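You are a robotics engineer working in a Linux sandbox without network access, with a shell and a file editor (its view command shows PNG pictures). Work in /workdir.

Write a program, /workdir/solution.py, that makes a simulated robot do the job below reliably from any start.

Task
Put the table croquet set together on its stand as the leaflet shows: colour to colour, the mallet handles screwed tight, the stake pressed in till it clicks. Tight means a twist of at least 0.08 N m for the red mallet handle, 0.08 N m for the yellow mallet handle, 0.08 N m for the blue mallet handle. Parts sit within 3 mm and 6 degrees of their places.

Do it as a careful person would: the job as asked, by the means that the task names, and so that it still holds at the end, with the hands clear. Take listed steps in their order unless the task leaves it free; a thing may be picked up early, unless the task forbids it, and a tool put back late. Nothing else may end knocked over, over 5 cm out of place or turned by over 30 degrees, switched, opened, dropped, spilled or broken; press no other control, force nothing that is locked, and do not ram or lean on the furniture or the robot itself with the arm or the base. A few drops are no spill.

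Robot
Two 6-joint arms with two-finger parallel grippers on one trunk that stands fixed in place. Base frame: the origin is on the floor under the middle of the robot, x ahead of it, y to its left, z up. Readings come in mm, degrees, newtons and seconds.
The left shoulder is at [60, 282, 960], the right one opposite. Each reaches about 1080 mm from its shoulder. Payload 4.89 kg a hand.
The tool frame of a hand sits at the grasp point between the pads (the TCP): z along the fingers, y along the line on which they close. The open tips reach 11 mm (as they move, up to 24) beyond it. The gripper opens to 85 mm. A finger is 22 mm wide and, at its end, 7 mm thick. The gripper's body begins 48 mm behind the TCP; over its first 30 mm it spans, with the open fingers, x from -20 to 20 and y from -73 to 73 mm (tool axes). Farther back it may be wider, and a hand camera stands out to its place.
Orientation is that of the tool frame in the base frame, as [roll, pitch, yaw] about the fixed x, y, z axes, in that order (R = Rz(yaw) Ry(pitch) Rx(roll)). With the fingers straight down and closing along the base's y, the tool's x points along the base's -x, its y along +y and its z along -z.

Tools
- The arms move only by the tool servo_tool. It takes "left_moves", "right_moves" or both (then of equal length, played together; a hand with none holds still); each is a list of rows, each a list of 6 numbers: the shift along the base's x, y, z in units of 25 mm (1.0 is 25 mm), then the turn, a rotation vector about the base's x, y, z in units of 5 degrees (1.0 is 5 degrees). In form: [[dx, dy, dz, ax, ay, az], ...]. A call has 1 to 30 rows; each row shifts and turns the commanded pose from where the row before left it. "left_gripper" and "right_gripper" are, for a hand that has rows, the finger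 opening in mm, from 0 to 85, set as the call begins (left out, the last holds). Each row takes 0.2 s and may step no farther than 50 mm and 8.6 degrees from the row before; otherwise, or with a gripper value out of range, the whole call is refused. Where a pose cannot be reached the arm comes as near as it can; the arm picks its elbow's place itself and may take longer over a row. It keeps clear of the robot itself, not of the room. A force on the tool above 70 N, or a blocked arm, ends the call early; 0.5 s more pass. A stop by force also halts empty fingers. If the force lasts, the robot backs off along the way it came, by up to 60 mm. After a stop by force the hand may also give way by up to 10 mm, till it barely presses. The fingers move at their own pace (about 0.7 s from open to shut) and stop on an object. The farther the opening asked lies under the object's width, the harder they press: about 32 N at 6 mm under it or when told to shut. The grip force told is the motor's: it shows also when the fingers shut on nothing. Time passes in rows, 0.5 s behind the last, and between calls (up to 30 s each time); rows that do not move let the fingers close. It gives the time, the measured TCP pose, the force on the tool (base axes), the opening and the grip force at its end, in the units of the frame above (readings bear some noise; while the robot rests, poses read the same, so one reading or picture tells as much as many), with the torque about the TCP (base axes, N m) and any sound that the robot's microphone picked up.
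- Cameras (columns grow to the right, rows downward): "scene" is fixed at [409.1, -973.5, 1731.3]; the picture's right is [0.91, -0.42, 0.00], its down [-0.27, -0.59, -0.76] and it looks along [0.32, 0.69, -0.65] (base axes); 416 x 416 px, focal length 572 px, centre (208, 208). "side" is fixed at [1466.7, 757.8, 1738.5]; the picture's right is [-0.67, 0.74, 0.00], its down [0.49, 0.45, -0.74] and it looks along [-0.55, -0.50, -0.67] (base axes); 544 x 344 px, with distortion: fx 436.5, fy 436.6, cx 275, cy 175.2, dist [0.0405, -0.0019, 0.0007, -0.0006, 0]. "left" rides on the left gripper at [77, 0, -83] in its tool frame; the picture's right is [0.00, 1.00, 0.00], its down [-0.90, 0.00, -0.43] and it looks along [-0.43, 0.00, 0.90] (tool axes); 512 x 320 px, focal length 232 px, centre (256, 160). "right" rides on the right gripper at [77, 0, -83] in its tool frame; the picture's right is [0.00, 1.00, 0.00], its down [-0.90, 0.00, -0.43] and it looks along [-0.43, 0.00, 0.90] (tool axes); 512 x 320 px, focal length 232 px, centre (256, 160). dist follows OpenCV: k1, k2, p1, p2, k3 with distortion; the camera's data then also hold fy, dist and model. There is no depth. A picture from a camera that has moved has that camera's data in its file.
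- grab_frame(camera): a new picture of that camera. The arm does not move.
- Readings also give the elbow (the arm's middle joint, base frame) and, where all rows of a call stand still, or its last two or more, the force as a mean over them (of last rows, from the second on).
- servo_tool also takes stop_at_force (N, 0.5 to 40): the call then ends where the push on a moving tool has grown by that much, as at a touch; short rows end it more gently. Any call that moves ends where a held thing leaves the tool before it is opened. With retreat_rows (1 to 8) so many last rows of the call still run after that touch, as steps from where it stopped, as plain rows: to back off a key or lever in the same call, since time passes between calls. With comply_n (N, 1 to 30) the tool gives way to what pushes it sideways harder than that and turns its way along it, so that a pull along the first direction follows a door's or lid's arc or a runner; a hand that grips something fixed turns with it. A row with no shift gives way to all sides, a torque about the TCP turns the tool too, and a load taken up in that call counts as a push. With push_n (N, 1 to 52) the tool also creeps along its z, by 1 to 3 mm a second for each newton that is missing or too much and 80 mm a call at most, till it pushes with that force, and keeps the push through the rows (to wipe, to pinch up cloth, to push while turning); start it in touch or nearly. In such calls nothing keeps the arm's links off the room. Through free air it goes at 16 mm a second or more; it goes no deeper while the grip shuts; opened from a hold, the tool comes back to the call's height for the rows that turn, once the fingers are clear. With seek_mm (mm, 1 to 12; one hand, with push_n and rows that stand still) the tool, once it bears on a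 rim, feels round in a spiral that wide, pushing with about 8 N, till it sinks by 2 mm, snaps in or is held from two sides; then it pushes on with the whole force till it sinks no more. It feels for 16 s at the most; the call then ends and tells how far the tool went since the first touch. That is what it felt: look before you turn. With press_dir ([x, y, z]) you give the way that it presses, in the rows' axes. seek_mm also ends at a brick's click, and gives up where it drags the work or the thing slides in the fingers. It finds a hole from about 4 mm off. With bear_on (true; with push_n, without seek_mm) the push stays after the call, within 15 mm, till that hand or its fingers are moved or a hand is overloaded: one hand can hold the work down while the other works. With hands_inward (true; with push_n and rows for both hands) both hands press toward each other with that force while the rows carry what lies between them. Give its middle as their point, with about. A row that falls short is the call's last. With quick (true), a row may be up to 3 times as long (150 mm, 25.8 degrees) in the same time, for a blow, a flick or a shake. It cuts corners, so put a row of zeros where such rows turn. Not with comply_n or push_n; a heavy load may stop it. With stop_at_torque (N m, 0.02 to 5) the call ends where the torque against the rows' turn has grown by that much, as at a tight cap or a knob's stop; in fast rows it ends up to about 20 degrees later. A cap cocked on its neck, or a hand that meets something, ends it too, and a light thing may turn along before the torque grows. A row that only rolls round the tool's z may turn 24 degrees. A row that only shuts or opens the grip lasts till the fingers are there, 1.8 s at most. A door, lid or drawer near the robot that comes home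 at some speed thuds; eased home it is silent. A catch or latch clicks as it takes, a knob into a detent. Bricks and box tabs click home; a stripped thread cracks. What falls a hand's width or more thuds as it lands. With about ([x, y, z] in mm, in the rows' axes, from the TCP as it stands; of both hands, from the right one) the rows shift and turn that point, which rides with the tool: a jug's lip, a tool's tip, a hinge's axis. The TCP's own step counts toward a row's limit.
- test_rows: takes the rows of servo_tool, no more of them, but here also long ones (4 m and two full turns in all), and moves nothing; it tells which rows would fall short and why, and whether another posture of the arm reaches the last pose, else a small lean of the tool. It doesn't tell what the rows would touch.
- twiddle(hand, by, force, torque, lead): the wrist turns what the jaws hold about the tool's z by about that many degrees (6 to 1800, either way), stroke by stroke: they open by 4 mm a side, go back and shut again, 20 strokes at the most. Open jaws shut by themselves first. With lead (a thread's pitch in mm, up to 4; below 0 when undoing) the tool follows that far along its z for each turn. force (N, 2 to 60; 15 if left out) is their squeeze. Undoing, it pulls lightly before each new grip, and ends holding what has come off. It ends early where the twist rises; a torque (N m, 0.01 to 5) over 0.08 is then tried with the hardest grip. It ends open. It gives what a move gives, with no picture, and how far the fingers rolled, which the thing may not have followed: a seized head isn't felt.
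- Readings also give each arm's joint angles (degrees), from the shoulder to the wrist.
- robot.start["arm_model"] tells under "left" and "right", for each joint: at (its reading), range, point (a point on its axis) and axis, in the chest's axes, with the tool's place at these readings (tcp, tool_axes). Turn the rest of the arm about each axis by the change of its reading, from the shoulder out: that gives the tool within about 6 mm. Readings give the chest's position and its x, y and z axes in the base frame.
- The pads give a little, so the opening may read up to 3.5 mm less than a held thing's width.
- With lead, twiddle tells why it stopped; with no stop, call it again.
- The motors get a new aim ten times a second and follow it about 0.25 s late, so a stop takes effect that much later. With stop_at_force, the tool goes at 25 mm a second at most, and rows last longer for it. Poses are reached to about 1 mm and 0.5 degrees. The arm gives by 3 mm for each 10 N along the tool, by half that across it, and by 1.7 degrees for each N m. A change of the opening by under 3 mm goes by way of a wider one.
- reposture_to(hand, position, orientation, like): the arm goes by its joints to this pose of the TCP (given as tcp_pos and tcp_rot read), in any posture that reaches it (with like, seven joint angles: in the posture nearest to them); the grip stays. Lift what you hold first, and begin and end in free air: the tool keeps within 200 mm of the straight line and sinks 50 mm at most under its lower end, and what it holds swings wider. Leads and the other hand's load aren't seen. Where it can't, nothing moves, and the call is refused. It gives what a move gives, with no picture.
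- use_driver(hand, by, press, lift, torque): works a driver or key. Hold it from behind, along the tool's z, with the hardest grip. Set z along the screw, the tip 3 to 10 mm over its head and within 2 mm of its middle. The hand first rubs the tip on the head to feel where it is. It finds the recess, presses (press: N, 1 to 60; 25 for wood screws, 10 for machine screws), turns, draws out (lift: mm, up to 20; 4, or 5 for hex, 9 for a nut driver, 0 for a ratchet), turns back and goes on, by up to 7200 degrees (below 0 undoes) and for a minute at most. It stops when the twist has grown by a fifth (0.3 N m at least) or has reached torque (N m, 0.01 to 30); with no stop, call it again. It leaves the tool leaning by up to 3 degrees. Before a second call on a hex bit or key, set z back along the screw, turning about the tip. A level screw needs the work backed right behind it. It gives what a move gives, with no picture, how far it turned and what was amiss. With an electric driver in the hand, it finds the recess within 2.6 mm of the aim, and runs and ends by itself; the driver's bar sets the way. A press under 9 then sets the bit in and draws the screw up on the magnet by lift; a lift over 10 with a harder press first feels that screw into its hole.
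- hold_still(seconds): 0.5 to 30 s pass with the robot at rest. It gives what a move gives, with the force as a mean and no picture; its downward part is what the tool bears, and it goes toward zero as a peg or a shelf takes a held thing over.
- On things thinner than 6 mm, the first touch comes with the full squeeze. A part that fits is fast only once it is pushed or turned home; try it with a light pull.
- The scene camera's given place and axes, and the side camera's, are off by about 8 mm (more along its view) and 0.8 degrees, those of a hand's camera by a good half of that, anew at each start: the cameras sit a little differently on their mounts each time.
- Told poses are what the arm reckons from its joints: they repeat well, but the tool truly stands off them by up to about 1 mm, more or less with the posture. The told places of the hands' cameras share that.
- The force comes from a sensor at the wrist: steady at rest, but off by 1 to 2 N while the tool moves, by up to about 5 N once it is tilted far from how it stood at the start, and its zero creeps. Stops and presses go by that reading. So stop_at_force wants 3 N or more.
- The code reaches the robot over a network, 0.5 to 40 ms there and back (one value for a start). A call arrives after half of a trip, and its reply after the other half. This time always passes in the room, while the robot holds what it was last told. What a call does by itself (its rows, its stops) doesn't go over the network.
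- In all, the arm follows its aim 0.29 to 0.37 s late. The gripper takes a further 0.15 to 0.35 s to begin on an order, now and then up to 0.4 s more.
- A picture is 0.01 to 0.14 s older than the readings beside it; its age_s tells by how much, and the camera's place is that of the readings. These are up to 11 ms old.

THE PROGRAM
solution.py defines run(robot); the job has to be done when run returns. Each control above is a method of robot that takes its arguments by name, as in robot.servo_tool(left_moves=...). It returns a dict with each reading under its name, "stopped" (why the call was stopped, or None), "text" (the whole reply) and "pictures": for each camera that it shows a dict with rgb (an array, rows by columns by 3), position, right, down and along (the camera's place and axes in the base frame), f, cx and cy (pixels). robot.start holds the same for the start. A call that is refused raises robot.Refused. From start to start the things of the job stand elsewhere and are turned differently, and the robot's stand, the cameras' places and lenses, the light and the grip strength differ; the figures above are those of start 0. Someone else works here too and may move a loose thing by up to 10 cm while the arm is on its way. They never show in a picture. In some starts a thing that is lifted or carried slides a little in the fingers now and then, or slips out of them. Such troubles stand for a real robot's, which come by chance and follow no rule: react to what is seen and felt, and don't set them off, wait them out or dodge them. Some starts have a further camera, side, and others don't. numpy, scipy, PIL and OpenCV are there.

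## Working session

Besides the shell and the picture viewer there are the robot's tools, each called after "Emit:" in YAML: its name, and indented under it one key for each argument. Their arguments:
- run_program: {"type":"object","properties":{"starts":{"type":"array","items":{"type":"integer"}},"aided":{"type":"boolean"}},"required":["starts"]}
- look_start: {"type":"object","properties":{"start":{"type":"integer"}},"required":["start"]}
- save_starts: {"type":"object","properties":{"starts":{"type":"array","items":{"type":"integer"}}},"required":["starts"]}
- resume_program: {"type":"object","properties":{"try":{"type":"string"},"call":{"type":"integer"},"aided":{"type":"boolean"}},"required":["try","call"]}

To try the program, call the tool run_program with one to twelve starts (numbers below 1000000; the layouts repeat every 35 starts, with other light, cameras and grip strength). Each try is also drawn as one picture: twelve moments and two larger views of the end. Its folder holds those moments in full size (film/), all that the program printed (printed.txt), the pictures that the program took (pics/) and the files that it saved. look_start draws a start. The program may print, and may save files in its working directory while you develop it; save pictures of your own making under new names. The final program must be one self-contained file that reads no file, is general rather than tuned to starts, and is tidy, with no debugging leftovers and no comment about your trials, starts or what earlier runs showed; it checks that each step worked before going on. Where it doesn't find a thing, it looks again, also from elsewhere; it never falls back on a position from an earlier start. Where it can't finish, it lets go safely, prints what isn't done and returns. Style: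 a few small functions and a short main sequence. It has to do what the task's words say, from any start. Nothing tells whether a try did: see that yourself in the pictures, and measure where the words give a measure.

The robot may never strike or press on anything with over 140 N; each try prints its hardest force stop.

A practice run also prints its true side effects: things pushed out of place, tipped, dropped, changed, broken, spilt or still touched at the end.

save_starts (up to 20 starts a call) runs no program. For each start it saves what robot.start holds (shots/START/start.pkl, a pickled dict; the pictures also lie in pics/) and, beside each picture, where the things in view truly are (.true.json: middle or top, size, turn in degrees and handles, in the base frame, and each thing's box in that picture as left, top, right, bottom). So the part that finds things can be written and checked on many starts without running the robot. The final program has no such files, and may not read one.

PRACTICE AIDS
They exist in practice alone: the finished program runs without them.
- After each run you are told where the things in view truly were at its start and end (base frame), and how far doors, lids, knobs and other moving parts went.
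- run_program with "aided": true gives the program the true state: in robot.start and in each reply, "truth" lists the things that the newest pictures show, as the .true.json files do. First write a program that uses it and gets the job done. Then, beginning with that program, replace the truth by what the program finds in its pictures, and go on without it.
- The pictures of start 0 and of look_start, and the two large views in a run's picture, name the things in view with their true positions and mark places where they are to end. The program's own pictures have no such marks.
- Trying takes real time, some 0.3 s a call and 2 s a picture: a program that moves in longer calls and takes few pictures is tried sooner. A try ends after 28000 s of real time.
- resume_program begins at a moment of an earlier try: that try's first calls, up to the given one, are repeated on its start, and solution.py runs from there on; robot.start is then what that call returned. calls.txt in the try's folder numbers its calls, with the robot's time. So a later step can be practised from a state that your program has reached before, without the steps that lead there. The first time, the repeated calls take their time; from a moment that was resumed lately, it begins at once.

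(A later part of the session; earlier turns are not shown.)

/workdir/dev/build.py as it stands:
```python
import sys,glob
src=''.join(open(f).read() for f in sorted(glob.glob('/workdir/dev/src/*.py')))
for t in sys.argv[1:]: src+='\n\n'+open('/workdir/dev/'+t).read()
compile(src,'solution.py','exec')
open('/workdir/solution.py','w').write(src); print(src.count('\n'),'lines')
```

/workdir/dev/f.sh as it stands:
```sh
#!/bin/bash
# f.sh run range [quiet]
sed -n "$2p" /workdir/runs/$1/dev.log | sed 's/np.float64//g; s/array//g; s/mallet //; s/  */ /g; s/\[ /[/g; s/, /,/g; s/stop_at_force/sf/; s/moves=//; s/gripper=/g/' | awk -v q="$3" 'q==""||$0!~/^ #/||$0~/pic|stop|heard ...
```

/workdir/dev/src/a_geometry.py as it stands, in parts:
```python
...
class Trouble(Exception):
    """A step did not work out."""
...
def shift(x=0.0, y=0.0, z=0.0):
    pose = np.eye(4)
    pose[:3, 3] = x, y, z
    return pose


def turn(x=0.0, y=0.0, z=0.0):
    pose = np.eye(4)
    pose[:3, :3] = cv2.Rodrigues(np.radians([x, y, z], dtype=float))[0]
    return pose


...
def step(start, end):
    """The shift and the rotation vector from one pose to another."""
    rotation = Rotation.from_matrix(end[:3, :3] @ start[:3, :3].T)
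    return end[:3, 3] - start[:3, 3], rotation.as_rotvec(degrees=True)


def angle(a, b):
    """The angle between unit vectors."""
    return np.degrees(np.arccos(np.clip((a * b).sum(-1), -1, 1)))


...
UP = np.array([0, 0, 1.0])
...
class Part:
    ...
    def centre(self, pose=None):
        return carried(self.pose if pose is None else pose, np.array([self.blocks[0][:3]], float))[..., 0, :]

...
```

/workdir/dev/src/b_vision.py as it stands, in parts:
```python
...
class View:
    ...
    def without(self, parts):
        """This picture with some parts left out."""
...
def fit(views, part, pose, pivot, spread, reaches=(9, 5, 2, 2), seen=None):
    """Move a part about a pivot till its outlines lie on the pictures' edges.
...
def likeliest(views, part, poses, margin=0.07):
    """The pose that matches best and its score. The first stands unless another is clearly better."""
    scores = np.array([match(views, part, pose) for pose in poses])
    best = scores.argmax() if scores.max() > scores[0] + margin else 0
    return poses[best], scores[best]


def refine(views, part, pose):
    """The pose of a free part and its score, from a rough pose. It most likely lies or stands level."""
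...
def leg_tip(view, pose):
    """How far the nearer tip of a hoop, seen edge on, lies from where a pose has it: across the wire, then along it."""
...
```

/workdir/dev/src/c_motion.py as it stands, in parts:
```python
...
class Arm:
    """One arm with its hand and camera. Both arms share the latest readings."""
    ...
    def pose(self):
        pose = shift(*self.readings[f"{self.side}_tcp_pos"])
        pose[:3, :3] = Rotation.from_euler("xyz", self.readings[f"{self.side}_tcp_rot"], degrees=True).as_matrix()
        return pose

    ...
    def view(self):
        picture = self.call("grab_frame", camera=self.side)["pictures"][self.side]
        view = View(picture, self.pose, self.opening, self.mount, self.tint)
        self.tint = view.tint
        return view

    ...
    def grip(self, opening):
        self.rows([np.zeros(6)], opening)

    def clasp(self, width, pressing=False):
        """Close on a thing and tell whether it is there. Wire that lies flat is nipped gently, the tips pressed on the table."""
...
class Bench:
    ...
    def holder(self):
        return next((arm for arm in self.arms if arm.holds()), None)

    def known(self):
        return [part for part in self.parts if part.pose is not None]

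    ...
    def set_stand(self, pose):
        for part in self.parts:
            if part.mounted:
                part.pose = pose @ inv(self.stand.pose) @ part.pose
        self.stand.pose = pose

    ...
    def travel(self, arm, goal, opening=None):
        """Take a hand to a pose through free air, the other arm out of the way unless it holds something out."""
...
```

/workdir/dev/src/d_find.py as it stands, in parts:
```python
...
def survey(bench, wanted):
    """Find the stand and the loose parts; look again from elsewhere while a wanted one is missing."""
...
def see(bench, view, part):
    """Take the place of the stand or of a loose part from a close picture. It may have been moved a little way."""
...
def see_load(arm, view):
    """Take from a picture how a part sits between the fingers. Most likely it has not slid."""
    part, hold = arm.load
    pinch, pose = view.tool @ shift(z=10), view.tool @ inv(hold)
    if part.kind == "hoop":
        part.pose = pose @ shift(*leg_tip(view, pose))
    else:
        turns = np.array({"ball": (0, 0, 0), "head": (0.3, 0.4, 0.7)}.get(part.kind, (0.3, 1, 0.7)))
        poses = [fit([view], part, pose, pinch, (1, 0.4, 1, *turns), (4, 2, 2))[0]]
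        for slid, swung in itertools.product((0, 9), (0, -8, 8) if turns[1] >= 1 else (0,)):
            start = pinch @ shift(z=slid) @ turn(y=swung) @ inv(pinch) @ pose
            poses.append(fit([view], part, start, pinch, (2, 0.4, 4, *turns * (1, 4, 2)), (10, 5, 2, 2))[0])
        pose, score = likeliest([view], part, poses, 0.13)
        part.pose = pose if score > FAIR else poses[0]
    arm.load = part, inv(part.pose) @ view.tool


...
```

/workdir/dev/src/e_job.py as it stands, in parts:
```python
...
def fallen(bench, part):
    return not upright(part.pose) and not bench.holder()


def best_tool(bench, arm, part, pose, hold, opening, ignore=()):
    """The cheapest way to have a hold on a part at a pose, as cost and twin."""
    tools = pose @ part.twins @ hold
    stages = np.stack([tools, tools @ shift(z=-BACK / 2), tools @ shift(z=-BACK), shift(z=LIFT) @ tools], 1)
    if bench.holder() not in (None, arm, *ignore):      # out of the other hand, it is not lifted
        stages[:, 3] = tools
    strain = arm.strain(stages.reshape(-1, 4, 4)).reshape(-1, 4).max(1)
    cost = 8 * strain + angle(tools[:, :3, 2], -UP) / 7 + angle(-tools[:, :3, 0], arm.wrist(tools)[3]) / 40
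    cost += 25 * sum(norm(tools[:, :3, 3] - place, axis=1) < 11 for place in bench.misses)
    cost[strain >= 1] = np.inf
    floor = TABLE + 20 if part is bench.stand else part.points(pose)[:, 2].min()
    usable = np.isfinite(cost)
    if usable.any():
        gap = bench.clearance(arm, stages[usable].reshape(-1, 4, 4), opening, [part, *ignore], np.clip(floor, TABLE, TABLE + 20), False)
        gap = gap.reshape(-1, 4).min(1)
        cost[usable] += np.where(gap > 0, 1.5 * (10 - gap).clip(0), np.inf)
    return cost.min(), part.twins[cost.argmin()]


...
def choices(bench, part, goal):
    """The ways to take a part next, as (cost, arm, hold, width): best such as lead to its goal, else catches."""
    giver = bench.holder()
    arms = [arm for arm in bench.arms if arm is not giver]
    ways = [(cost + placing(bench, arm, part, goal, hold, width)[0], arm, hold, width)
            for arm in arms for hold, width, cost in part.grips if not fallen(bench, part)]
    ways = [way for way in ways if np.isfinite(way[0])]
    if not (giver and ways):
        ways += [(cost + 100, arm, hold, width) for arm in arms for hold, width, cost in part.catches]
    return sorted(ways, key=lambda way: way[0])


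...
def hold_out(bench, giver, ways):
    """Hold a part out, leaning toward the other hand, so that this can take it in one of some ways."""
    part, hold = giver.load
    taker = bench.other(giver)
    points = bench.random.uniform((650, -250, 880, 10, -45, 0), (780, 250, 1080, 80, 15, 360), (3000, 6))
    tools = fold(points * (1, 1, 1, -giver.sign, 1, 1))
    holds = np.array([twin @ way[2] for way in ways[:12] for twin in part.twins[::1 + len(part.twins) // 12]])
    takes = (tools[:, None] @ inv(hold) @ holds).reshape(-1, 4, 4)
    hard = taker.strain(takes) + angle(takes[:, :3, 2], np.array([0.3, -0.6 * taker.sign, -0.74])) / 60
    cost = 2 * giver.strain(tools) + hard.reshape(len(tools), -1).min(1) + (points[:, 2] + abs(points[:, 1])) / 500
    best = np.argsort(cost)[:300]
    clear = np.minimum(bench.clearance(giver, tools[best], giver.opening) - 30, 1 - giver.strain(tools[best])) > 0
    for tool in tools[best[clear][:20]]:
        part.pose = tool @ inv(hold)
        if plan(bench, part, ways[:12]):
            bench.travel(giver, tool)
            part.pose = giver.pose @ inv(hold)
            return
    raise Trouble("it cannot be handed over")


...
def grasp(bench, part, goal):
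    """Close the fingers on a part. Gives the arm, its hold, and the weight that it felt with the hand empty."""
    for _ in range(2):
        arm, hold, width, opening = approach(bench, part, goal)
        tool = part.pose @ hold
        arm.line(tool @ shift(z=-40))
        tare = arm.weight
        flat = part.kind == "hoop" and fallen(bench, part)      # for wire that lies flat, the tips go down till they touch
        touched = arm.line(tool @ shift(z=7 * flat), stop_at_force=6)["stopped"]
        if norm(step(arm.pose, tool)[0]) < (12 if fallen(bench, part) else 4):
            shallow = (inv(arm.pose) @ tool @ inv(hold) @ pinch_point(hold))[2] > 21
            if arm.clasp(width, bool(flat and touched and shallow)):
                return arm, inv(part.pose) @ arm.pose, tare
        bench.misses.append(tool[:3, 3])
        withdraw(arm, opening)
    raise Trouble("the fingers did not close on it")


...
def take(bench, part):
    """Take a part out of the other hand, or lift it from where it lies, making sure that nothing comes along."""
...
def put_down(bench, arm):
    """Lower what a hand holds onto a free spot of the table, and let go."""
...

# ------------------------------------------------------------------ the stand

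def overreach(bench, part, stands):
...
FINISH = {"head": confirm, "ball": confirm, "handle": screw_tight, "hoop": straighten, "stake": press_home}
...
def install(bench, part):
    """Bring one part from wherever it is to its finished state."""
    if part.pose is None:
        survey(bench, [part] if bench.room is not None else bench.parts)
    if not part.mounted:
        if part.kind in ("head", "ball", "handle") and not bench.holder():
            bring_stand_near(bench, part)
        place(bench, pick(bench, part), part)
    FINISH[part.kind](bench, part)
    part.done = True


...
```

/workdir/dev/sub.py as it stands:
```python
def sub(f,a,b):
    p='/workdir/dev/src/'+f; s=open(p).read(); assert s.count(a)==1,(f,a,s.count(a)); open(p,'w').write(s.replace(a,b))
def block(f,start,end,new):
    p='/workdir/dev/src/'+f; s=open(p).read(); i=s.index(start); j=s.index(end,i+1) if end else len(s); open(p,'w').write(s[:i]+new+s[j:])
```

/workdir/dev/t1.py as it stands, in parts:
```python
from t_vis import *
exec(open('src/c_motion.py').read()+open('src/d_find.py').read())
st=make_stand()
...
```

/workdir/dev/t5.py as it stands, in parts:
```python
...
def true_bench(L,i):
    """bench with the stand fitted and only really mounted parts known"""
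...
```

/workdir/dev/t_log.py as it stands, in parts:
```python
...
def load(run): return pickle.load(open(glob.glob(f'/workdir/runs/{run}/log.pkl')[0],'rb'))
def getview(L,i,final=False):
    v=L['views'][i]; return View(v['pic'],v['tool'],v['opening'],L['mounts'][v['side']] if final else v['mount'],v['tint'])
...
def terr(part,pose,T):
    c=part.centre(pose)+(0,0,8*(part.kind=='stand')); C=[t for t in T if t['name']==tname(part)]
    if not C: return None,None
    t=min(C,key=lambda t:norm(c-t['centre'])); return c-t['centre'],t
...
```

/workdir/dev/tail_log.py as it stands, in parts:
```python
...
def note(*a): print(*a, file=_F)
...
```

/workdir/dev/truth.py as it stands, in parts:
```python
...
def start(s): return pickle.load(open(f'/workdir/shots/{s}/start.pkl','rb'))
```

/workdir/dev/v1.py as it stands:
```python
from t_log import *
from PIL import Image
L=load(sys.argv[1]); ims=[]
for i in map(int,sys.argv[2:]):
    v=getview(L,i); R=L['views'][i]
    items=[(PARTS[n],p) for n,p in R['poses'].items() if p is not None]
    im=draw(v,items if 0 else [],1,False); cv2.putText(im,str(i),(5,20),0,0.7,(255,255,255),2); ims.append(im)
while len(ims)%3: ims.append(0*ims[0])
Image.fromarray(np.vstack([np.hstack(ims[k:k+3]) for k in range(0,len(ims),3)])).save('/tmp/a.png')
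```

```bash
cd /workdir/dev; python3 - <<'E'
from sub import *
sub('e_job.py','''        if norm(step(arm.pose, tool)[0]) < (12 if fallen(bench, part) else 4):
            shallow = (inv(arm.pose) @ tool @ inv(hold) @ pinch_point(hold))[2] > 21
            if arm.clasp(width, bool(flat and touched and shallow)):
                return arm, inv(part.pose) @ arm.pose, tare
''','''        if norm(step(arm.pose, tool)[0]) < (12 if fallen(bench, part) else 4) and arm.clasp(width, bool(flat and touched)):
            return arm, inv(part.pose) @ arm.pose, tare
''')
sub('d_find.py','''    if part.kind == "hoop":
        part.pose = pose @ shift(*leg_tip(view, pose))
''','''    along, _, height = (hold @ shift(z=20))[:3, 3]
    if part.kind == "hoop" and abs(along) > 12:     # held by a leg, it may have swung about that
        leg = pose @ shift(21 * np.sign(along), 0, height)
        part.pose = likeliest([view], part, [fit([view], part, leg @ turn(z=swung) @ inv(leg) @ pose, leg, (1, 1, 3, 3, 3, 10), (8, 4, 2, 2))[0]
                                             for swung in (0, -20, 20, -40, 40)])[0]
    elif part.kind == "hoop":
        part.pose = pose @ shift(*leg_tip(view, pose))
''')
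sub('e_job.py','''            bench.travel(giver, tool)
            part.pose = giver.pose @ inv(hold)
            return
''','''            bench.travel(giver, tool)
            return see_load(giver, giver.view())
''')
E
cat > t8.py <<'E'
# heads lying in their cradles: does see() find them from a rough pose?
from t5 import *
rng=np.random.default_rng(0); res=[]
for run in sys.argv[1:]:
    L=load(run)
    for i,Rr in enumerate(L['views']):
        if Rr['tool'][2,3]>950 or Rr['load']: continue
        b=true_bench(L,i)
        if b is None: continue
        for p,h in zip(b.parts[:3],b.parts[6:9]):
            if p.mounted and not h.mounted and norm((b.seat(p)[:3,3]-Rr['tool'][:3,3])[:2])<30:
                v=getview(L,i); b.set_stand(refine([v.without(b.known())],b.stand,b.stand.pose)[0])
                seat=b.seat(p); p.mounted=False
                for k in range(2):
                    p.pose=seat@shift(rng.uniform(-14,14),rng.uniform(-4,4),rng.uniform(0,5))@turn(z=rng.uniform(-4,4))
                    try: see(b,v,p); e,t=terr(p,p.pose,Rr['truth']); res.append((p.name[0],round(norm(e),1),round(angle(p.pose[:3,2],UP))))
                    except Trouble: res.append((p.name[0],99,0))
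                p.mounted=True; p.pose=seat
print(res); print(np.mean([r[1]<4 and r[2]<5 for r in res]),len(res))
E
python3 t8.py 030_start214 030_start220 030_start229 030_start230 030_start231 030_start232 030_start234 030_start235
```

```text
[('r', 3.3, 0), ('r', 7.7, 0), ('y', 9.0, 0), ('y', 21.7, 94), ('b', 6.6, 21), ('b', 6.6, 21), ('y', 7.1, 9), ('y', 6.9, 0), ('y', 8.1, 0), ('y', 8.0, 0), ('r', 2.4, 0), ('r', 6.0, 4), ('y', 14.1, 0), ('y', 4.9, 19), ('r', 2.3, 0), ('r', 2.6, 0), ('y', 8.2, 0), ('y', 8.9, 0), ('y', 8.2, 0), ('y', 8.0, 0), ('r', 8.3, 18), ('r', 8.4, 0), ('y', 2.9, 20), ('y', 2.9, 20), ('b', 7.0, 0), ('b', 9.4, 0), ('r', 8.1, 19), ('r', 8.1, 19), ('y', 12.2, 0), ('y', 7.9, 18), ('b', 18.4, 10), ('b', 6.8, 0), ('y', 4.2, 0), ('y', 11.3, 3), ('y', 12.8, 0), ('y', 5.6, 0), ('y', 6.9, 0), ('y', 6.8, 4), ('b', 7.6, 18), ('b', 8.2, 19), ('y', 8.6, 0), ('y', 9.8, 0), ('y', 8.4, 17), ('y', 7.0, 0), ('y', 12.8, 0), ('y', 9.2, 0), ('y', 7.0, 0), ('y', 6.7, 0), ('b', 11.4, 4), ('b', 2.7, 8), ('r', 11.7, 4), ('r', 13.0, 5), ('y', 10.8, 0), ('y', 11.1, 10), ('b', 7.6, 19), ('b', 7.6, 19), ('y', 7.0, 0), ('y', 4.1, 0), ('y', 4.1, 0), ('y', 7.8, 18), ('y', 11.5, 9), ('y', 14.7, 0), ('b', 18.8, 11), ('b', 12.8, 0), ('y', 9.3, 18), ('y', 12.6, 2), ('y', 3.4, 0), ('y', 3.7, 0)]
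0.08823529411764706 68
```

```bash
cd /workdir/dev; python3 - <<'E'
from sub import *
sub('e_job.py','''def best_tool(''','''def nested(bench, part):
    """Whether a loose head lies about its cradle, from whose colour it does not stand out."""
    return part.kind == "head" and not bench.holder() and norm(part.centre() - part.centre(bench.seat(part))) < 30


def best_tool(''')
sub('e_job.py','''    giver = bench.holder()
    if giver or fallen(bench, part):
        part.pose = fit(''','''    giver = bench.holder()
    if nested(bench, part):
        part.pose = fit([view], part, part.pose, part.pose, (2, 4, 0, 0, 0, 3))[0]
        return
    if giver or fallen(bench, part):
        part.pose = fit(''')
sub('e_job.py','''# ------------------------------------------------------------------ the stand
''','''def clear_cradle(bench, part):
    """Take a head that lies about its cradle as well as it can be seen there, and lay it on the table."""
    yaw = np.degrees(np.arctan2(part.pose[1, 0], part.pose[0, 0]))
    part.pose = shift(*part.centre()[:2], bench.seat(part)[2, 3]) @ turn(z=yaw)
    take(bench, part)
    put_down(bench, bench.holder())
    survey(bench, [part])


# ------------------------------------------------------------------ the stand
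''')
sub('e_job.py','''    if not part.mounted:
        if part.kind in''','''    if not part.mounted:
        if nested(bench, part):
            clear_cradle(bench, part)
        if part.kind in''')
E
cat > tail_rdrop.py <<'E'
_follow = Arm.follow
_PENDING = None
def _drop_follow(self, poses, opening=None, **options):
    global _PENDING
    if _PENDING is None:
        rng = np.random.default_rng(int(abs(self.robot.start['left_tcp_pos'][0]) * 10) + _SEED)
        _PENDING = {n: int(rng.integers(3, 30)) for n in _DROP}; note('DROPS', _PENDING)
    if self.load and self.load[0].name in _PENDING:
        name = self.load[0].name
        if _PENDING[name] < len(poses) or 'stop_at_force' in options:
            k = _PENDING.pop(name) * ('stop_at_force' not in options)
            if k: _follow(self, poses[:k], opening, **options)
            note('INJECT drop', name, self.pose[:3, 3]); self.load = None
            _follow(self, poses[k:k + 3 * ('stop_at_force' not in options)] if 'stop_at_force' not in options else [self.pose], self.opening + 8); self.grip(0)
            raise Trouble('it slipped out of the fingers')
        _PENDING[name] -= len(poses)
    return _follow(self, poses, opening, **options)
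Arm.follow = _drop_follow
_next_part = next_part
def next_part(bench):
    heads = {p.name.split()[0]: p.done for p in bench.parts if p.kind == 'head'}
    return next((p for p in bench.parts if p.name in _NAMES and not p.done and p.failures < PATIENCE and (p.kind != 'handle' or heads[p.name.split()[0]])), None)
def inspect(bench): pass
def _noscrew(bench, part): pass
FINISH['handle'] = _noscrew
PATIENCE = 4
_MAXFAIL = 40
_SEED = 0
_NAMES = ('red mallet head', 'yellow mallet head', 'blue mallet head', 'red ball', 'blue ball', 'red mallet handle', 'yellow mallet handle', 'hoop 1', 'hoop 3', 'stake')
_DROP = _NAMES
E
python3 build.py tail_log.py tail_job.py tail_rdrop.py
```

```text
1584 lines
```

Emit:
run_program:
  starts: [236,237,238,239]
  aided: true

```text
start 236: the program ran to its end; ended at 1339 s after 600 calls; force stops 0; side effects: none; picture: runs/033_start236/film.png
truly, at the start (base frame, mm): croquet stand middle [743.0, 41.0, 758.0], turned -178.0 degrees; red mallet head middle [716.0, 220.0, 753.0], turned -51.0 degrees; red croquet ball middle [623.0, 254.0, 756.0], turned -40.0 degrees; yellow mallet head middle [796.0, 551.0, 759.0], turned 106.0 degrees; yellow croquet ball middle [866.0, 168.0, 756.0], turned -17.0 degrees; blue mallet head middle [906.0, 500.0, 761.0], turned 110.0 degrees; blue croquet ball middle [918.0, 330.0, 764.0], turned -1.0 degrees; wire hoop middle [659.0, -183.0, 782.0], turned -91.0 degrees; wire hoop middle [734.0, -184.0, 782.0], turned -91.0 degrees; wire hoop middle [657.0, -293.0, 782.0], turned -91.0 degrees; wire hoop middle [732.0, -294.0, 782.0], turned -91.0 degrees; red mallet handle middle [844.0, -270.0, 849.0], turned -91.0 degrees; yellow mallet handle middle [845.0,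 -150.0, 849.0], turned -91.0 degrees; blue mallet handle middle [845.0, -210.0, 849.0], turned -91.0 degrees; striped stake middle [843.0, -330.0, 803.0], turned -91.0 degrees; croquet parts board middle [784.0, 419.0, 746.0], turned -84.0 degrees
truly, at the end (base frame, mm): croquet stand middle [714.0, -18.0, 758.0], turned -178.0 degrees; red mallet head middle [804.0, -65.0, 773.0], turned 2.0 degrees; red croquet ball middle [801.0, -9.0, 778.0], turned -128.0 degrees; yellow mallet head middle [810.0, 227.0, 753.0], turned 126.0 degrees; yellow croquet ball middle [866.0, 168.0, 756.0], turned -17.0 degrees; blue mallet head middle [627.0, -71.0, 773.0], turned 2.0 degrees; blue croquet ball middle [625.0, -16.0, 778.0], turned -42.0 degrees; wire hoop middle [664.0, 36.0, 794.0], turned -178.0 degrees; wire hoop middle [817.0, 43.0, 794.0], turned -178.0 degrees; wire hoop middle [656.0, -293.0, 782.0], turned -91.0 degrees; wire hoop middle [685.0, -132.0, 750.0], turned -127.0 degrees; red mallet handle middle [804.0, -65.0, 884.0], turned -144.0 degrees; yellow mallet handle middle [846.0, -150.0, 849.0], turned -91.0 degrees; blue mallet handle middle [845.0, -210.0, 849.0], turned -91.0 degrees; striped stake middle [738.0, -133.0, 755.0], turned 129.0 degrees; croquet parts board middle [784.0, 419.0, 746.0], turned -84.0 degrees
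red mallet head: it slipped out of the fingers
yellow mallet head: it slipped out of the fingers
yellow mallet head: no way was found to take it
yellow mallet head: no way was found to take it
yellow mallet head: it slipped out of the fingers
blue mallet head: it slipped out of the fingers
red ball: it slipped out of the fingers
blue ball: it slipped out of the fingers
red mallet handle: it slipped out of the fingers
red mallet handle: the stand is not where it was
hoop 1: it slipped out of the fingers
hoop 3: it slipped out of the fingers
stake: it slipped out of the fingers
stake: the stake is not where it was
stake: the fingers did not close on it
stake: the fingers did not close on it
Not done: yellow mallet head, yellow ball, yellow mallet handle, blue mallet handle, hoop 2, hoop 4, stake

start 237: the program ran to its end; ended at 1966 s after 874 calls; force stops 0; side effects: cq head yellow on the floor; cq handle yellow on the floor; cq hoop1 on the floor; picture: runs/033_start237/film.png
truly, at the start (base frame, mm): croquet stand middle [852.0, 59.0, 758.0], turned 90.0 degrees; red mallet head middle [900.0, 416.0, 761.0], turned -31.0 degrees; red croquet ball middle [678.0, 167.0, 756.0], turned 14.0 degrees; yellow mallet head middle [634.0, 502.0, 758.0], turned -21.0 degrees; yellow croquet ball middle [783.0, 545.0, 756.0], turned -49.0 degrees; blue mallet head middle [604.0, 195.0, 753.0], turned 109.0 degrees; blue croquet ball middle [660.0, 317.0, 764.0], turned -116.0 degrees; wire hoop middle [679.0, -235.0, 782.0], turned -90.0 degrees; wire hoop middle [754.0, -235.0, 782.0], turned -90.0 degrees; wire hoop middle [678.0, -345.0, 782.0], turned -90.0 degrees; wire hoop middle [753.0, -345.0, 782.0], turned -90.0 degrees; red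 mallet handle middle [865.0, -320.0, 849.0], turned -90.0 degrees; yellow mallet handle middle [865.0, -200.0, 849.0], turned -90.0 degrees; blue mallet handle middle [865.0, -260.0, 849.0], turned -90.0 degrees; striped stake middle [865.0, -380.0, 803.0], turned -90.0 degrees; croquet parts board middle [775.0, -290.0, 751.0], turned -90.0 degrees
truly, at the end (base frame, mm): croquet stand middle [852.0, 59.0, 758.0], turned 90.0 degrees; red mallet head middle [802.0, -34.0, 778.0], turned 91.0 degrees; red croquet ball middle [858.0, -29.0, 778.0], turned -126.0 degrees; yellow mallet head middle [465.0, -921.0, 13.0], turned -85.0 degrees; yellow croquet ball middle [783.0, 545.0, 756.0], turned -49.0 degrees; blue mallet head middle [802.0, 147.0, 773.0], turned -90.0 degrees; blue croquet ball middle [858.0, 147.0, 778.0], turned 145.0 degrees; wire hoop middle [908.0, -46.0, 794.0], turned -90.0 degrees; wire hoop middle [784.0, -51.0, 2.0], turned 25.0 degrees; wire hoop middle [797.0, -147.0, 746.0], turned 30.0 degrees; wire hoop middle [911.0, 106.0, 794.0], turned -90.0 degrees; red mallet handle middle [865.0, -320.0, 849.0], turned -90.0 degrees; yellow mallet handle middle [575.0, -910.0, 10.0], turned -86.0 degrees; blue mallet handle middle [865.0, -260.0, 849.0], turned -90.0 degrees; striped stake middle [910.0, 59.0, 816.0], turned 103.0 degrees; croquet parts board middle [775.0, 370.0, 746.0], turned -90.0 degrees
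truly, parts that move: toaster cancel button slides from 0 (shut) to 2 (open) mm: -0 at the start, -0 to -0 on the way, -0 at the end
red mallet head: it slipped out of the fingers
red mallet head: the fingers did not close on it
red mallet head: it did not go in
red mallet head: it does not sit in its place
yellow mallet head: it slipped out of the fingers
blue mallet head: it slipped out of the fingers
blue mallet head: it does not sit in its place
red ball: it slipped out of the fingers
blue ball: it slipped out of the fingers
yellow mallet handle: it slipped out of the fingers
yellow mallet handle: the handle is not where it was
yellow mallet handle: it was not found
yellow mallet handle: it was not found
yellow mallet handle: it was not found
yellow mallet handle: it was not found
yellow mallet handle: it was not found
hoop 1: it slipped out of the fingers
hoop 1: it slipped out of the fingers
hoop 3: it slipped out of the fingers
stake: it slipped out of the fingers
Not done: red mallet head, yellow ball, red mallet handle, yellow mallet handle, blue mallet handle, hoop 2, hoop 4

start 238: the program ran to its end; ended at 2119 s after 924 calls; force stops 0; side effects: cq head yellow on the floor; cq handle yellow on the floor; cq hoop0 on the floor; cq hoop3 on the floor; picture: runs/033_start238/film.png
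truly, at the start (base frame, mm): croquet stand middle [801.0, 31.0, 758.0], turned -94.0 degrees; red mallet head middle [852.0, 458.0, 758.0], turned 26.0 degrees; red croquet ball middle [656.0, 351.0, 756.0], turned 30.0 degrees; yellow mallet head middle [682.0, 436.0, 761.0], turned 88.0 degrees; yellow croquet ball middle [942.0, 43.0, 756.0], turned 51.0 degrees; blue mallet head middle [965.0, 361.0, 761.0], turned -97.0 degrees; blue croquet ball middle [688.0, 219.0, 764.0], turned -91.0 degrees; wire hoop middle [722.0, -274.0, 782.0], turned -97.0 degrees; wire hoop middle [796.0, -284.0, 782.0], turned -97.0 degrees; wire hoop middle [708.0, -383.0, 782.0], turned -97.0 degrees; wire hoop middle [782.0, -393.0, 782.0], turned -97.0 degrees; red mallet handle middle [896.0, -382.0, 849.0], turned -97.0 degrees; yellow mallet handle middle [911.0, -263.0, 849.0], turned -97.0 degrees; blue mallet handle middle [904.0, -323.0, 849.0], turned -97.0 degrees; striped stake middle [889.0, -442.0, 803.0], turned -97.0 degrees
truly, at the end (base frame, mm): croquet stand middle [727.0, 32.0, 758.0], turned -94.0 degrees; red mallet head middle [783.0, 116.0, 773.0], turned 86.0 degrees; red croquet ball middle [727.0, 120.0, 778.0], turned -62.0 degrees; yellow mallet head middle [505.0, -669.0, 13.0], turned -85.0 degrees; yellow croquet ball middle [942.0, 43.0, 756.0], turned 51.0 degrees; blue mallet head middle [771.0, -59.0, 773.0], turned -94.0 degrees; blue croquet ball middle [715.0, -56.0, 778.0], turned 127.0 degrees; wire hoop middle [620.0, -49.0, 2.0], turned 108.0 degrees; wire hoop middle [677.0, 140.0, 794.0], turned -94.0 degrees; wire hoop middle [705.0, -379.0, 782.0], turned -98.0 degrees; wire hoop middle [259.0, 144.0, 2.0], turned -96.0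 degrees; red mallet handle middle [783.0, 116.0, 884.0], turned -165.0 degrees; yellow mallet handle middle [394.0, -679.0, 10.0], turned -85.0 degrees; blue mallet handle middle [902.0, -320.0, 849.0], turned -98.0 degrees; striped stake middle [774.0, -159.0, 754.0], turned -68.0 degrees; croquet parts board middle [808.0, -338.0, 751.0], turned -98.0 degrees
truly, parts that move: toaster cancel button slides from 0 (shut) to 2 (open) mm: -0 at the start, -0 to -0 on the way, -0 at the end; toaster browning dial turns from 0 (shut) to 250 (open) degrees: 100 at the start, 100 to 100 on the way, 100 at the end; kettle lid turns from 0 (shut) to 82 (open) degrees: -0 at the start, -0 to -0 on the way, -0 at the end; toaster lever slides from 0 (shut) to 76 (open) mm: -0 at the start, -0 to -0 on the way, -0 at the end
red mallet head: it slipped out of the fingers
yellow mallet head: it slipped out of the fingers
blue mallet head: it slipped out of the fingers
red ball: it slipped out of the fingers
blue ball: it slipped out of the fingers
red mallet handle: it slipped out of the fingers
red mallet handle: the fingers did not close on it
yellow mallet handle: it slipped out of the fingers
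yellow mallet handle: the handle is not where it was
yellow mallet handle: it was not found
yellow mallet handle: it was not found
yellow mallet handle: it was not found
yellow mallet handle: it was not found
yellow mallet handle: it was not found
hoop 1: it slipped out of the fingers
hoop 3: it slipped out of the fingers
blue ball: it does not sit in its place
hoop 3: there is no place to look from
hoop 3: it was not found
hoop 3: the hoop is not where it was
hoop 3: the hoop is not where it was
stake: it slipped out of the fingers
stake: the stake is not where it was
stake: the stake is not where it was
stake: the stake is not where it was
stake: it was not found
Not done: yellow ball, yellow mallet handle, blue mallet handle, hoop 2, hoop 3, hoop 4, stake

start 239: the program ran to its end; ended at 1658 s after 765 calls; force stops 0; side effects: none; picture: runs/033_start239/film.png
truly, at the start (base frame, mm): croquet stand middle [777.0, 28.0, 758.0], turned 86.0 degrees; red mallet head middle [732.0, 267.0, 761.0], turned 127.0 degrees; red croquet ball middle [637.0, -8.0, 756.0], turned -43.0 degrees; yellow mallet head middle [671.0, 550.0, 753.0], turned 155.0 degrees; yellow croquet ball middle [607.0, 310.0, 756.0], turned 169.0 degrees; blue mallet head middle [908.0, 213.0, 753.0], turned -156.0 degrees; blue croquet ball middle [941.0, 392.0, 756.0], turned 162.0 degrees; wire hoop middle [659.0, -232.0, 782.0], turned -91.0 degrees; wire hoop middle [734.0, -233.0, 782.0], turned -91.0 degrees; wire hoop middle [657.0, -342.0, 782.0], turned -91.0 degrees; wire hoop middle [732.0, -343.0, 782.0], turned -91.0 degrees; red mallet handle middle [844.0, -320.0, 849.0], turned -91.0 degrees; yellow mallet handle middle [846.0, -200.0,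 849.0], turned -91.0 degrees; blue mallet handle middle [845.0, -260.0, 849.0], turned -91.0 degrees; striped stake middle [843.0, -380.0, 803.0], turned -91.0 degrees; croquet parts board middle [754.0, -289.0, 751.0], turned -91.0 degrees
truly, at the end (base frame, mm): croquet stand middle [781.0, 25.0, 758.0], turned 82.0 degrees; red mallet head middle [719.0, -56.0, 773.0], turned -99.0 degrees; red croquet ball middle [775.0, -63.0, 778.0], turned 35.0 degrees; yellow mallet head middle [600.0, 160.0, 753.0], turned 131.0 degrees; yellow croquet ball middle [607.0, 310.0, 756.0], turned 169.0 degrees; blue mallet head middle [743.0, 120.0, 773.0], turned 82.0 degrees; blue croquet ball middle [799.0, 112.0, 778.0], turned -29.0 degrees; wire hoop middle [844.0, 64.0, 794.0], turned -98.0 degrees; wire hoop middle [826.0, -87.0, 794.0], turned -98.0 degrees; wire hoop middle [656.0, -343.0, 782.0], turned -91.0 degrees; wire hoop middle [714.0, -171.0, 747.0], turned -107.0 degrees; red mallet handle middle [-93.0, 182.0, 53.0], turned -94.0 degrees; yellow mallet handle middle [600.0, 160.0, 864.0], turned -51.0 degrees; blue mallet handle middle [858.0, -277.0, 849.0], turned -92.0 degrees; striped stake middle [839.0, 17.0, 816.0], turned -80.0 degrees; croquet parts board middle [775.0, 370.0, 746.0], turned -90.0 degrees
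truly, parts that move: toaster cancel button slides from 0 (shut) to 2 (open) mm: -0 at the start, -0 to -0 on the way, -0 at the end
red mallet head: it slipped out of the fingers
yellow mallet head: it slipped out of the fingers
blue mallet head: it slipped out of the fingers
red ball: it slipped out of the fingers
blue ball: it slipped out of the fingers
red mallet handle: it slipped out of the fingers
red mallet handle: the handle is not where it was
red mallet handle: it was not found
red mallet handle: the handle is not where it was
red mallet handle: it was not found
red mallet handle: the handle is not where it was
yellow mallet handle: it slipped out of the fingers
yellow mallet handle: the handle is not where it was
yellow mallet handle: it did not go in
yellow mallet handle: it did not go in
red ball: it does not sit in its place
hoop 1: it slipped out of the fingers
hoop 3: it slipped out of the fingers
stake: it slipped out of the fingers
Not done: yellow ball, red mallet handle, yellow mallet handle, blue mallet handle, hoop 2, hoop 4
```

```bash
cd /workdir/dev; cat > g.sh <<'E'
#!/bin/bash
# g.sh run 'part name' : the lines of that part's installs, compact
awk -v p="$2" '/^===== install/{on=index($0,p)>0} on{print NR": "$0}' /workdir/runs/$1/dev.log | grep -v -E "^[0-9]+:    #.*(moves|grab)" | grep -v -E "^[0-9]+: (search|in_seat) " -e "XXXX" > /dev/null
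awk -v p="$2" '/^===== install/{on=index($0,p)>0} on && ($0!~/^   #/ || $0~/stopped|thud|pic/) && ($0!~/^(search|in_seat)/ || index($0,p)>0) && $0!~/^see stand|^calibrate|^===== (survey|recover)|^leg_tip/ {print NR": "$0}' /workdir/runs/$1/dev.log | sed 's/np.float64//g; s/array//g; s/mallet //; s/  */ /g; s/\[ /[/g; s/, /,/g; s/stop_at_force/sf/; s/moves=//; s/gripper=/g/; s/stopped in row.*force on the tool changed.*/STOP/; s/stopped in row.*left the tool.*/LEFT/' | awk '/ pic [0-9]+/{p=p" "$4; next} {if(p!=""){printf "(pic%s) ",p; p=""} print}' | uniq -f1 | cut -c1-${W:-170}
E
chmod +x g.sh; sed -i '3d' g.sh; ./g.sh 033_start237 "yellow mallet handle" | head -40
```

```text
883: ===== install yellow handle real 1229
(pic 132 133 134 135 136 137) 907: search yellow handle [0.87,0.27,0.24,0.11,0.21,0.12] [865. -201. 849.] tilt 0 
917: best_slide 0 
918: plan yellow handle right hold [-2.6 0. 187.7] z [0.26,0.0,-0.97] w 16 o 34 
(pic 138) 921: see yellow handle [0.85] at [866. -200. 849.] err [0.5 -0.4 0. ] tilt 0.1/0 
925: grasp yellow handle tare -0.3 o 16.1 
(pic 139) 930: see_load [0.73] at [801. 58. 930.] err [0.6 0.1 -0.3] tilt 0.5/0 hold [-2. 3.4 187.2] 
933: INJECT drop yellow handle [798.8 56.8 991.6]
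936: FAILED it slipped out of the fingers
(pic 140 141 142 143 144 145) 964: search yellow handle [0.25,0.39,0.45,0.46,0.45,0.59] [652. -425. 849.] tilt 2 
974: ===== install yellow handle real 1344
(pic 146 147 148 149 150 151) 1000: search yellow handle [0.6,0.38,0.35,0.48,0.47,0.22] [640. -455. 849.] tilt 2 
1010: best_slide 0 
1011: plan yellow handle right hold [-2.5 0.7 187.7] z [0.25,-0.07,-0.97] w 16 o 34 
1012: #491 t1115 R7 Rg34.0 -> [616.2,-445.0,1003.5] [-179,17,166] F [-1.2,-0.8,1.0] o 33.7 heard: thud,thud,thud
(pic 152) 1014: search yellow handle [] 
1015: see TROUBLE the handle is not where it was [0.0]
1016: study TROUBLE the handle is not where it was [0.0]
1017: grasp TROUBLE the handle is not where it was [0.0]
1018: FAILED the handle is not where it was
(pic 153 154 155 156 157 158) 1043: search yellow handle [0.21,0.21,0.05,0.0,0.16,0.0] [777. 119. 765.] tilt 90 
(pic 159 160 161 162 163 164) 1071: search yellow handle [0.27,0.19,0.23,0.08,0.06,0.23] [776. 120. 766.] tilt 90 
(pic 165 166 167 168 169 170) 1092: search yellow handle [0.08,0.13,0.15,0.0,0.09,0.05] [778. 117. 766.] tilt 90 
1095: FAILED it was not found
1097: ===== install yellow handle real 1494
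(pic 171 172 173 174 175 176) 1120: search yellow handle [0.25,0.44,0.09,0.03,0.08,0.0] [779. 96. 765.] tilt 90 
(pic 177 178 179 180 181 182) 1152: search yellow handle [0.31,0.06,0.03,0.15,0.18,0.08] [780. 93. 765.] tilt 90 
(pic 183 184 185 186 187 188) 1180: search yellow handle [0.27,0.26,0.25,0.25,0.19,0.01] [780. 89. 767.] tilt 90 
(pic 189 190 191 192 193 194) 1201: search yellow handle [0.24,0.2,0.0,0.06,0.21,0.22] [780. 94. 765.] tilt 90 
1204: FAILED it was not found
(pic 195 196 197 198 199 200) 1229: search yellow handle [0.23,0.22,0.21,0.04,0.06,0.09] [778. 111. 765.] tilt 90 
(pic 201 202 203 204 205 206) 1257: search yellow handle [0.28,0.23,0.28,0.25,0.01,0.0] [777. -3. 766.] tilt 90 
(pic 207 208 209 210 211 212) 1278: search yellow handle [0.27,0.18,0.0,0.0,0.17,0.1] [779. 84. 765.] tilt 90 
1281: FAILED it was not found
1283: ===== install yellow handle real 1711
(pic 213 214 215 216 217 218) 1306: search yellow handle [0.28,0.34,0.05,0.0,0.09,0.0] [780. 89. 766.] tilt 90 
(pic 219 220 221 222 223 224) 1334: search yellow handle [0.27,0.26,0.26,0.16,0.16,0.08] [780. 88. 764.] tilt 90 
(pic 225 226 227 228 229 230) 1355: search yellow handle [0.0,0.24,0.0,0.0,0.2,0.01] [561. -743. 747.] tilt 90 
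1358: FAILED it was not found
(pic 231 232 233 234 235 236) 1383: search yellow handle [0.23,0.1,0.0,0.24,0.06,0.12] [791. -14. 764.] tilt 90 
```

```bash
cd /workdir/dev; W=190 ./f.sh 033_start237 931,950; python3 v1.py 033_start237 139 140 143 144 145 151
```

```text
see stand [0.85] at [852. 59. 758.] err [-0. -0.4 0. ] dyaw -0.2 
 #457 t1031 R4 -> [798.8,56.8,991.6] [-180,15,-151] F [-0.2,-1.5,1.4] o 16.1
INJECT drop yellow handle [798.8 56.8 991.6]
 #458 t1033 R3 Rg24.1 -> [798.8,56.8,991.5] [-180,15,-151] F [0.0,-0.8,1.6] o 24.4
 #459 t1035 R1 Rg0.0 -> [798.7,56.8,991.5] [-180,15,-151] F [0.1,-0.9,1.6] o 15.6
FAILED it slipped out of the fingers
===== recover yellow handle real 1291
===== survey real 1291
 #460 t1043 R27 -> [659.0,-458.9,1089.9] [180,0,-180] F [0.8,-0.6,-0.3] o 15.6
 #461 t1047 L18 -> [691.8,111.4,1090.1] [-180,0,-180] F [1.8,-0.6,-0.1] o 0.0
 #462 pic 140 left
 #463 t1050 L12 -> [813.2,311.9,1089.9] [-180,0,180] F [2.3,-1.6,-0.3] o 0.0
 #464 pic 141 left
 #465 t1054 L12 -> [692.4,491.5,1090.2] [180,0,-180] F [2.7,-1.1,-0.8] o 0.0
 #466 pic 142 left
 #467 t1054 R1 Rg0.0 -> [659.3,-458.9,1089.6] [180,0,-180] F [0.1,-0.7,0.4] o 15.6
 #468 t1059 R18 -> [692.1,-88.8,1089.5] [180,0,-180] F [0.5,-1.4,0.0] o 15.6
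 #469 pic 143 right
 #470 t1060 R1 Rg0.0 -> [692.1,-89.0,1089.6] [180,0,-180] F [0.0,-1.0,0.3] o 15.6
 #471 t1063 R13 -> [833.0,-288.4,1089.9] [-180,0,180] F [-1.0,0.3,-0.3] o 15.6
```

View /tmp/a.png

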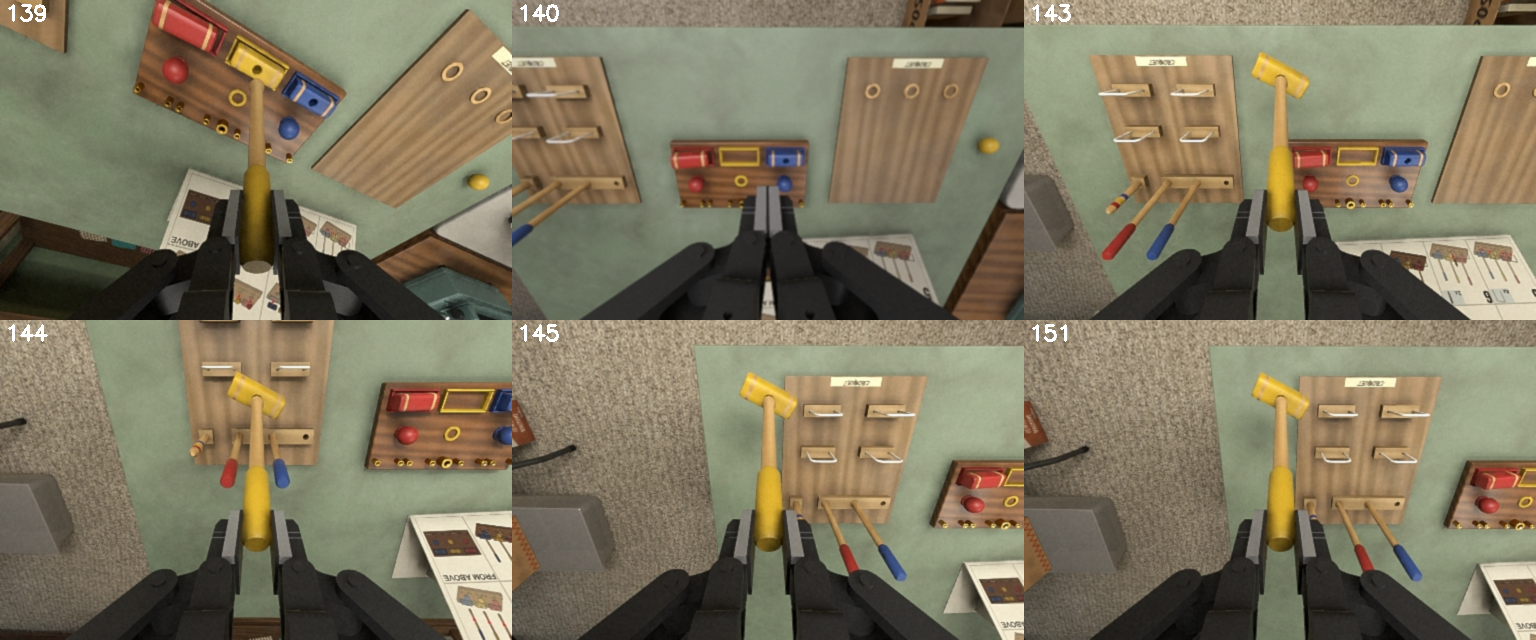

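```bash
cd /workdir/dev; ./g.sh 033_start236 "yellow mallet head" | uniq -f3 | head -60
```

```text
132: ===== install yellow head real 223
133: plan yellow head left hold [12. -0. 20.8] z [-0.5,0.0,-0.87] w 26 o 44 
(pic 20) 137: see yellow head [0.89] at [796. 550. 757.] err [0.3 -0.8 -2.4] tilt 16.6/11 dyaw -0.2 
141: grasp yellow head tare 0.5 o 26.0 
144: FAILED it slipped out of the fingers
147: #70 t173 L24 -> [798.3,545.1,823.4] [178,14,-75] F [0.7,-0.5,-0.9] o 0.0 LEFT
(pic 21 22 23 24 25 26) 166: search yellow head [0.69,0.68,0.39,0.33,0.34,0.45] [827. 528. 760.] tilt 0 
179: ===== install yellow head real 283
180: plan yellow head left hold [-6.2 0. 23.2] z [0.26,0.0,-0.97] w 26 o 44 
(pic 27) 183: search yellow head [0.55,0.43,0.26,0.43,0.31,0.3] [827. 524. 755.] tilt 0 
184: see yellow head [0.49,0.55,0.43,0.26,0.43,0.31,0.3] at [827. 524. 755.] err [-0.3 -3. -6.5] tilt 0.0/90 dyaw -0.9 
185: study yellow head at [827. 524. 755.] err [-0.3 -3. -6.5] tilt 90.0/90 dyaw -0.9 
186: plan yellow head NO PLAN of 64 
(pic 28) 189: see yellow head [0.69] at [828. 525. 756.] err [0.7 -2.1 -5.2] tilt 90.0/90 dyaw -0.6 
(pic 29) 192: see yellow head [0.69] at [826. 528. 758.] err [-0.6 1. -3.3] tilt 90.0/90 dyaw -0.6 
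193: locate yellow head at [826. 527. 760.] err [-0.9 -0.1 -1. ] tilt 91.0/90 dyaw -0.6 
194: plan yellow head NO PLAN of 64 
195: grasp TROUBLE no way was found to take it [0.55,0.43,0.26,0.43,0.31,0.3,0.69,0.69]
196: FAILED no way was found to take it
(pic 30 31 32 33 34 35) 218: search yellow head [0.68,0.67,0.37,0.32,0.68,0.41] [827. 528. 760.] tilt 0 
231: ===== install yellow head real 351
232: plan yellow head left hold [-6.2 0. 23.2] z [0.26,0.0,-0.97] w 26 o 44 
(pic 36) 235: search yellow head [0.6,0.63,0.1,0.16,0.28,0.3] [824. 534. 754.] tilt 0 
236: see yellow head [0.53,0.6,0.63,0.1,0.16,0.28,0.3] at [824. 534. 754.] err [-2.8 7.1 -7.1] tilt 0.0/90 dyaw -0.2 
237: study yellow head at [824. 534. 754.] err [-2.8 7.1 -7.1] tilt 180.0/90 dyaw -0.2 
238: plan yellow head NO PLAN of 64 
(pic 37) 241: see yellow head [0.56] at [825. 536. 756.] err [-1.5 8.7 -5.1] tilt 180.0/90 dyaw -0.5 
(pic 38) 244: see yellow head [0.79] at [827. 530. 755.] err [-0.4 2.8 -5.9] tilt 180.0/90 dyaw -0.5 
245: locate yellow head at [827. 529. 757.] err [-0.5 2. -4.1] tilt 178.5/90 dyaw -0.2 
246: plan yellow head NO PLAN of 64 
247: grasp TROUBLE no way was found to take it [0.6,0.63,0.1,0.16,0.28,0.3,0.56,0.79]
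248: FAILED no way was found to take it
(pic 39 40 41 42 43 44) 270: search yellow head [0.7,0.7,0.35,0.41,0.68,0.46] [827. 528. 760.] tilt 0 
283: ===== install yellow head real 420
284: plan yellow head left hold [-6.2 0. 23.2] z [0.26,0.0,-0.97] w 26 o 44 
(pic 45) 287: search yellow head [0.59,0.44,0.6,0.28,0.3,0.18] [826. 528. 755.] tilt 11 
288: see yellow head [0.51,0.59,0.44,0.6,0.28,0.3,0.18] at [826. 528. 755.] err [-1. 0.6 -5.9] tilt 10.7/90 dyaw -0.1 
289: study yellow head at [826. 528. 755.] err [-1. 0.6 -5.9] tilt 88.7/90 dyaw -0.1 
290: plan yellow head left hold [-41.6 -8.2 -0. ] z [0.94,0.34,0.0] w 26 o 34 
(pic 46) 294: study yellow head at [826. 528. 755.] err [-1.2 1.1 -5.9] tilt 88.7/90 dyaw -0.1 
298: grasp yellow head tare 0.7 o 26.0 
301: plan yellow head right hold [-6.2 0. 23.2] z [0.26,0.0,-0.97] w 26 o 44 
303: INJECT drop yellow head [774.4 274.6 854.9]
306: hold_out TROUBLE it slipped out of the fingers []
308: FAILED it slipped out of the fingers
(pic 47 48 49 50 51 52) 329: search yellow head [0.79,0.65,0.79,0.28,0.79,0.15] [809. 227. 753.] tilt 0 
```

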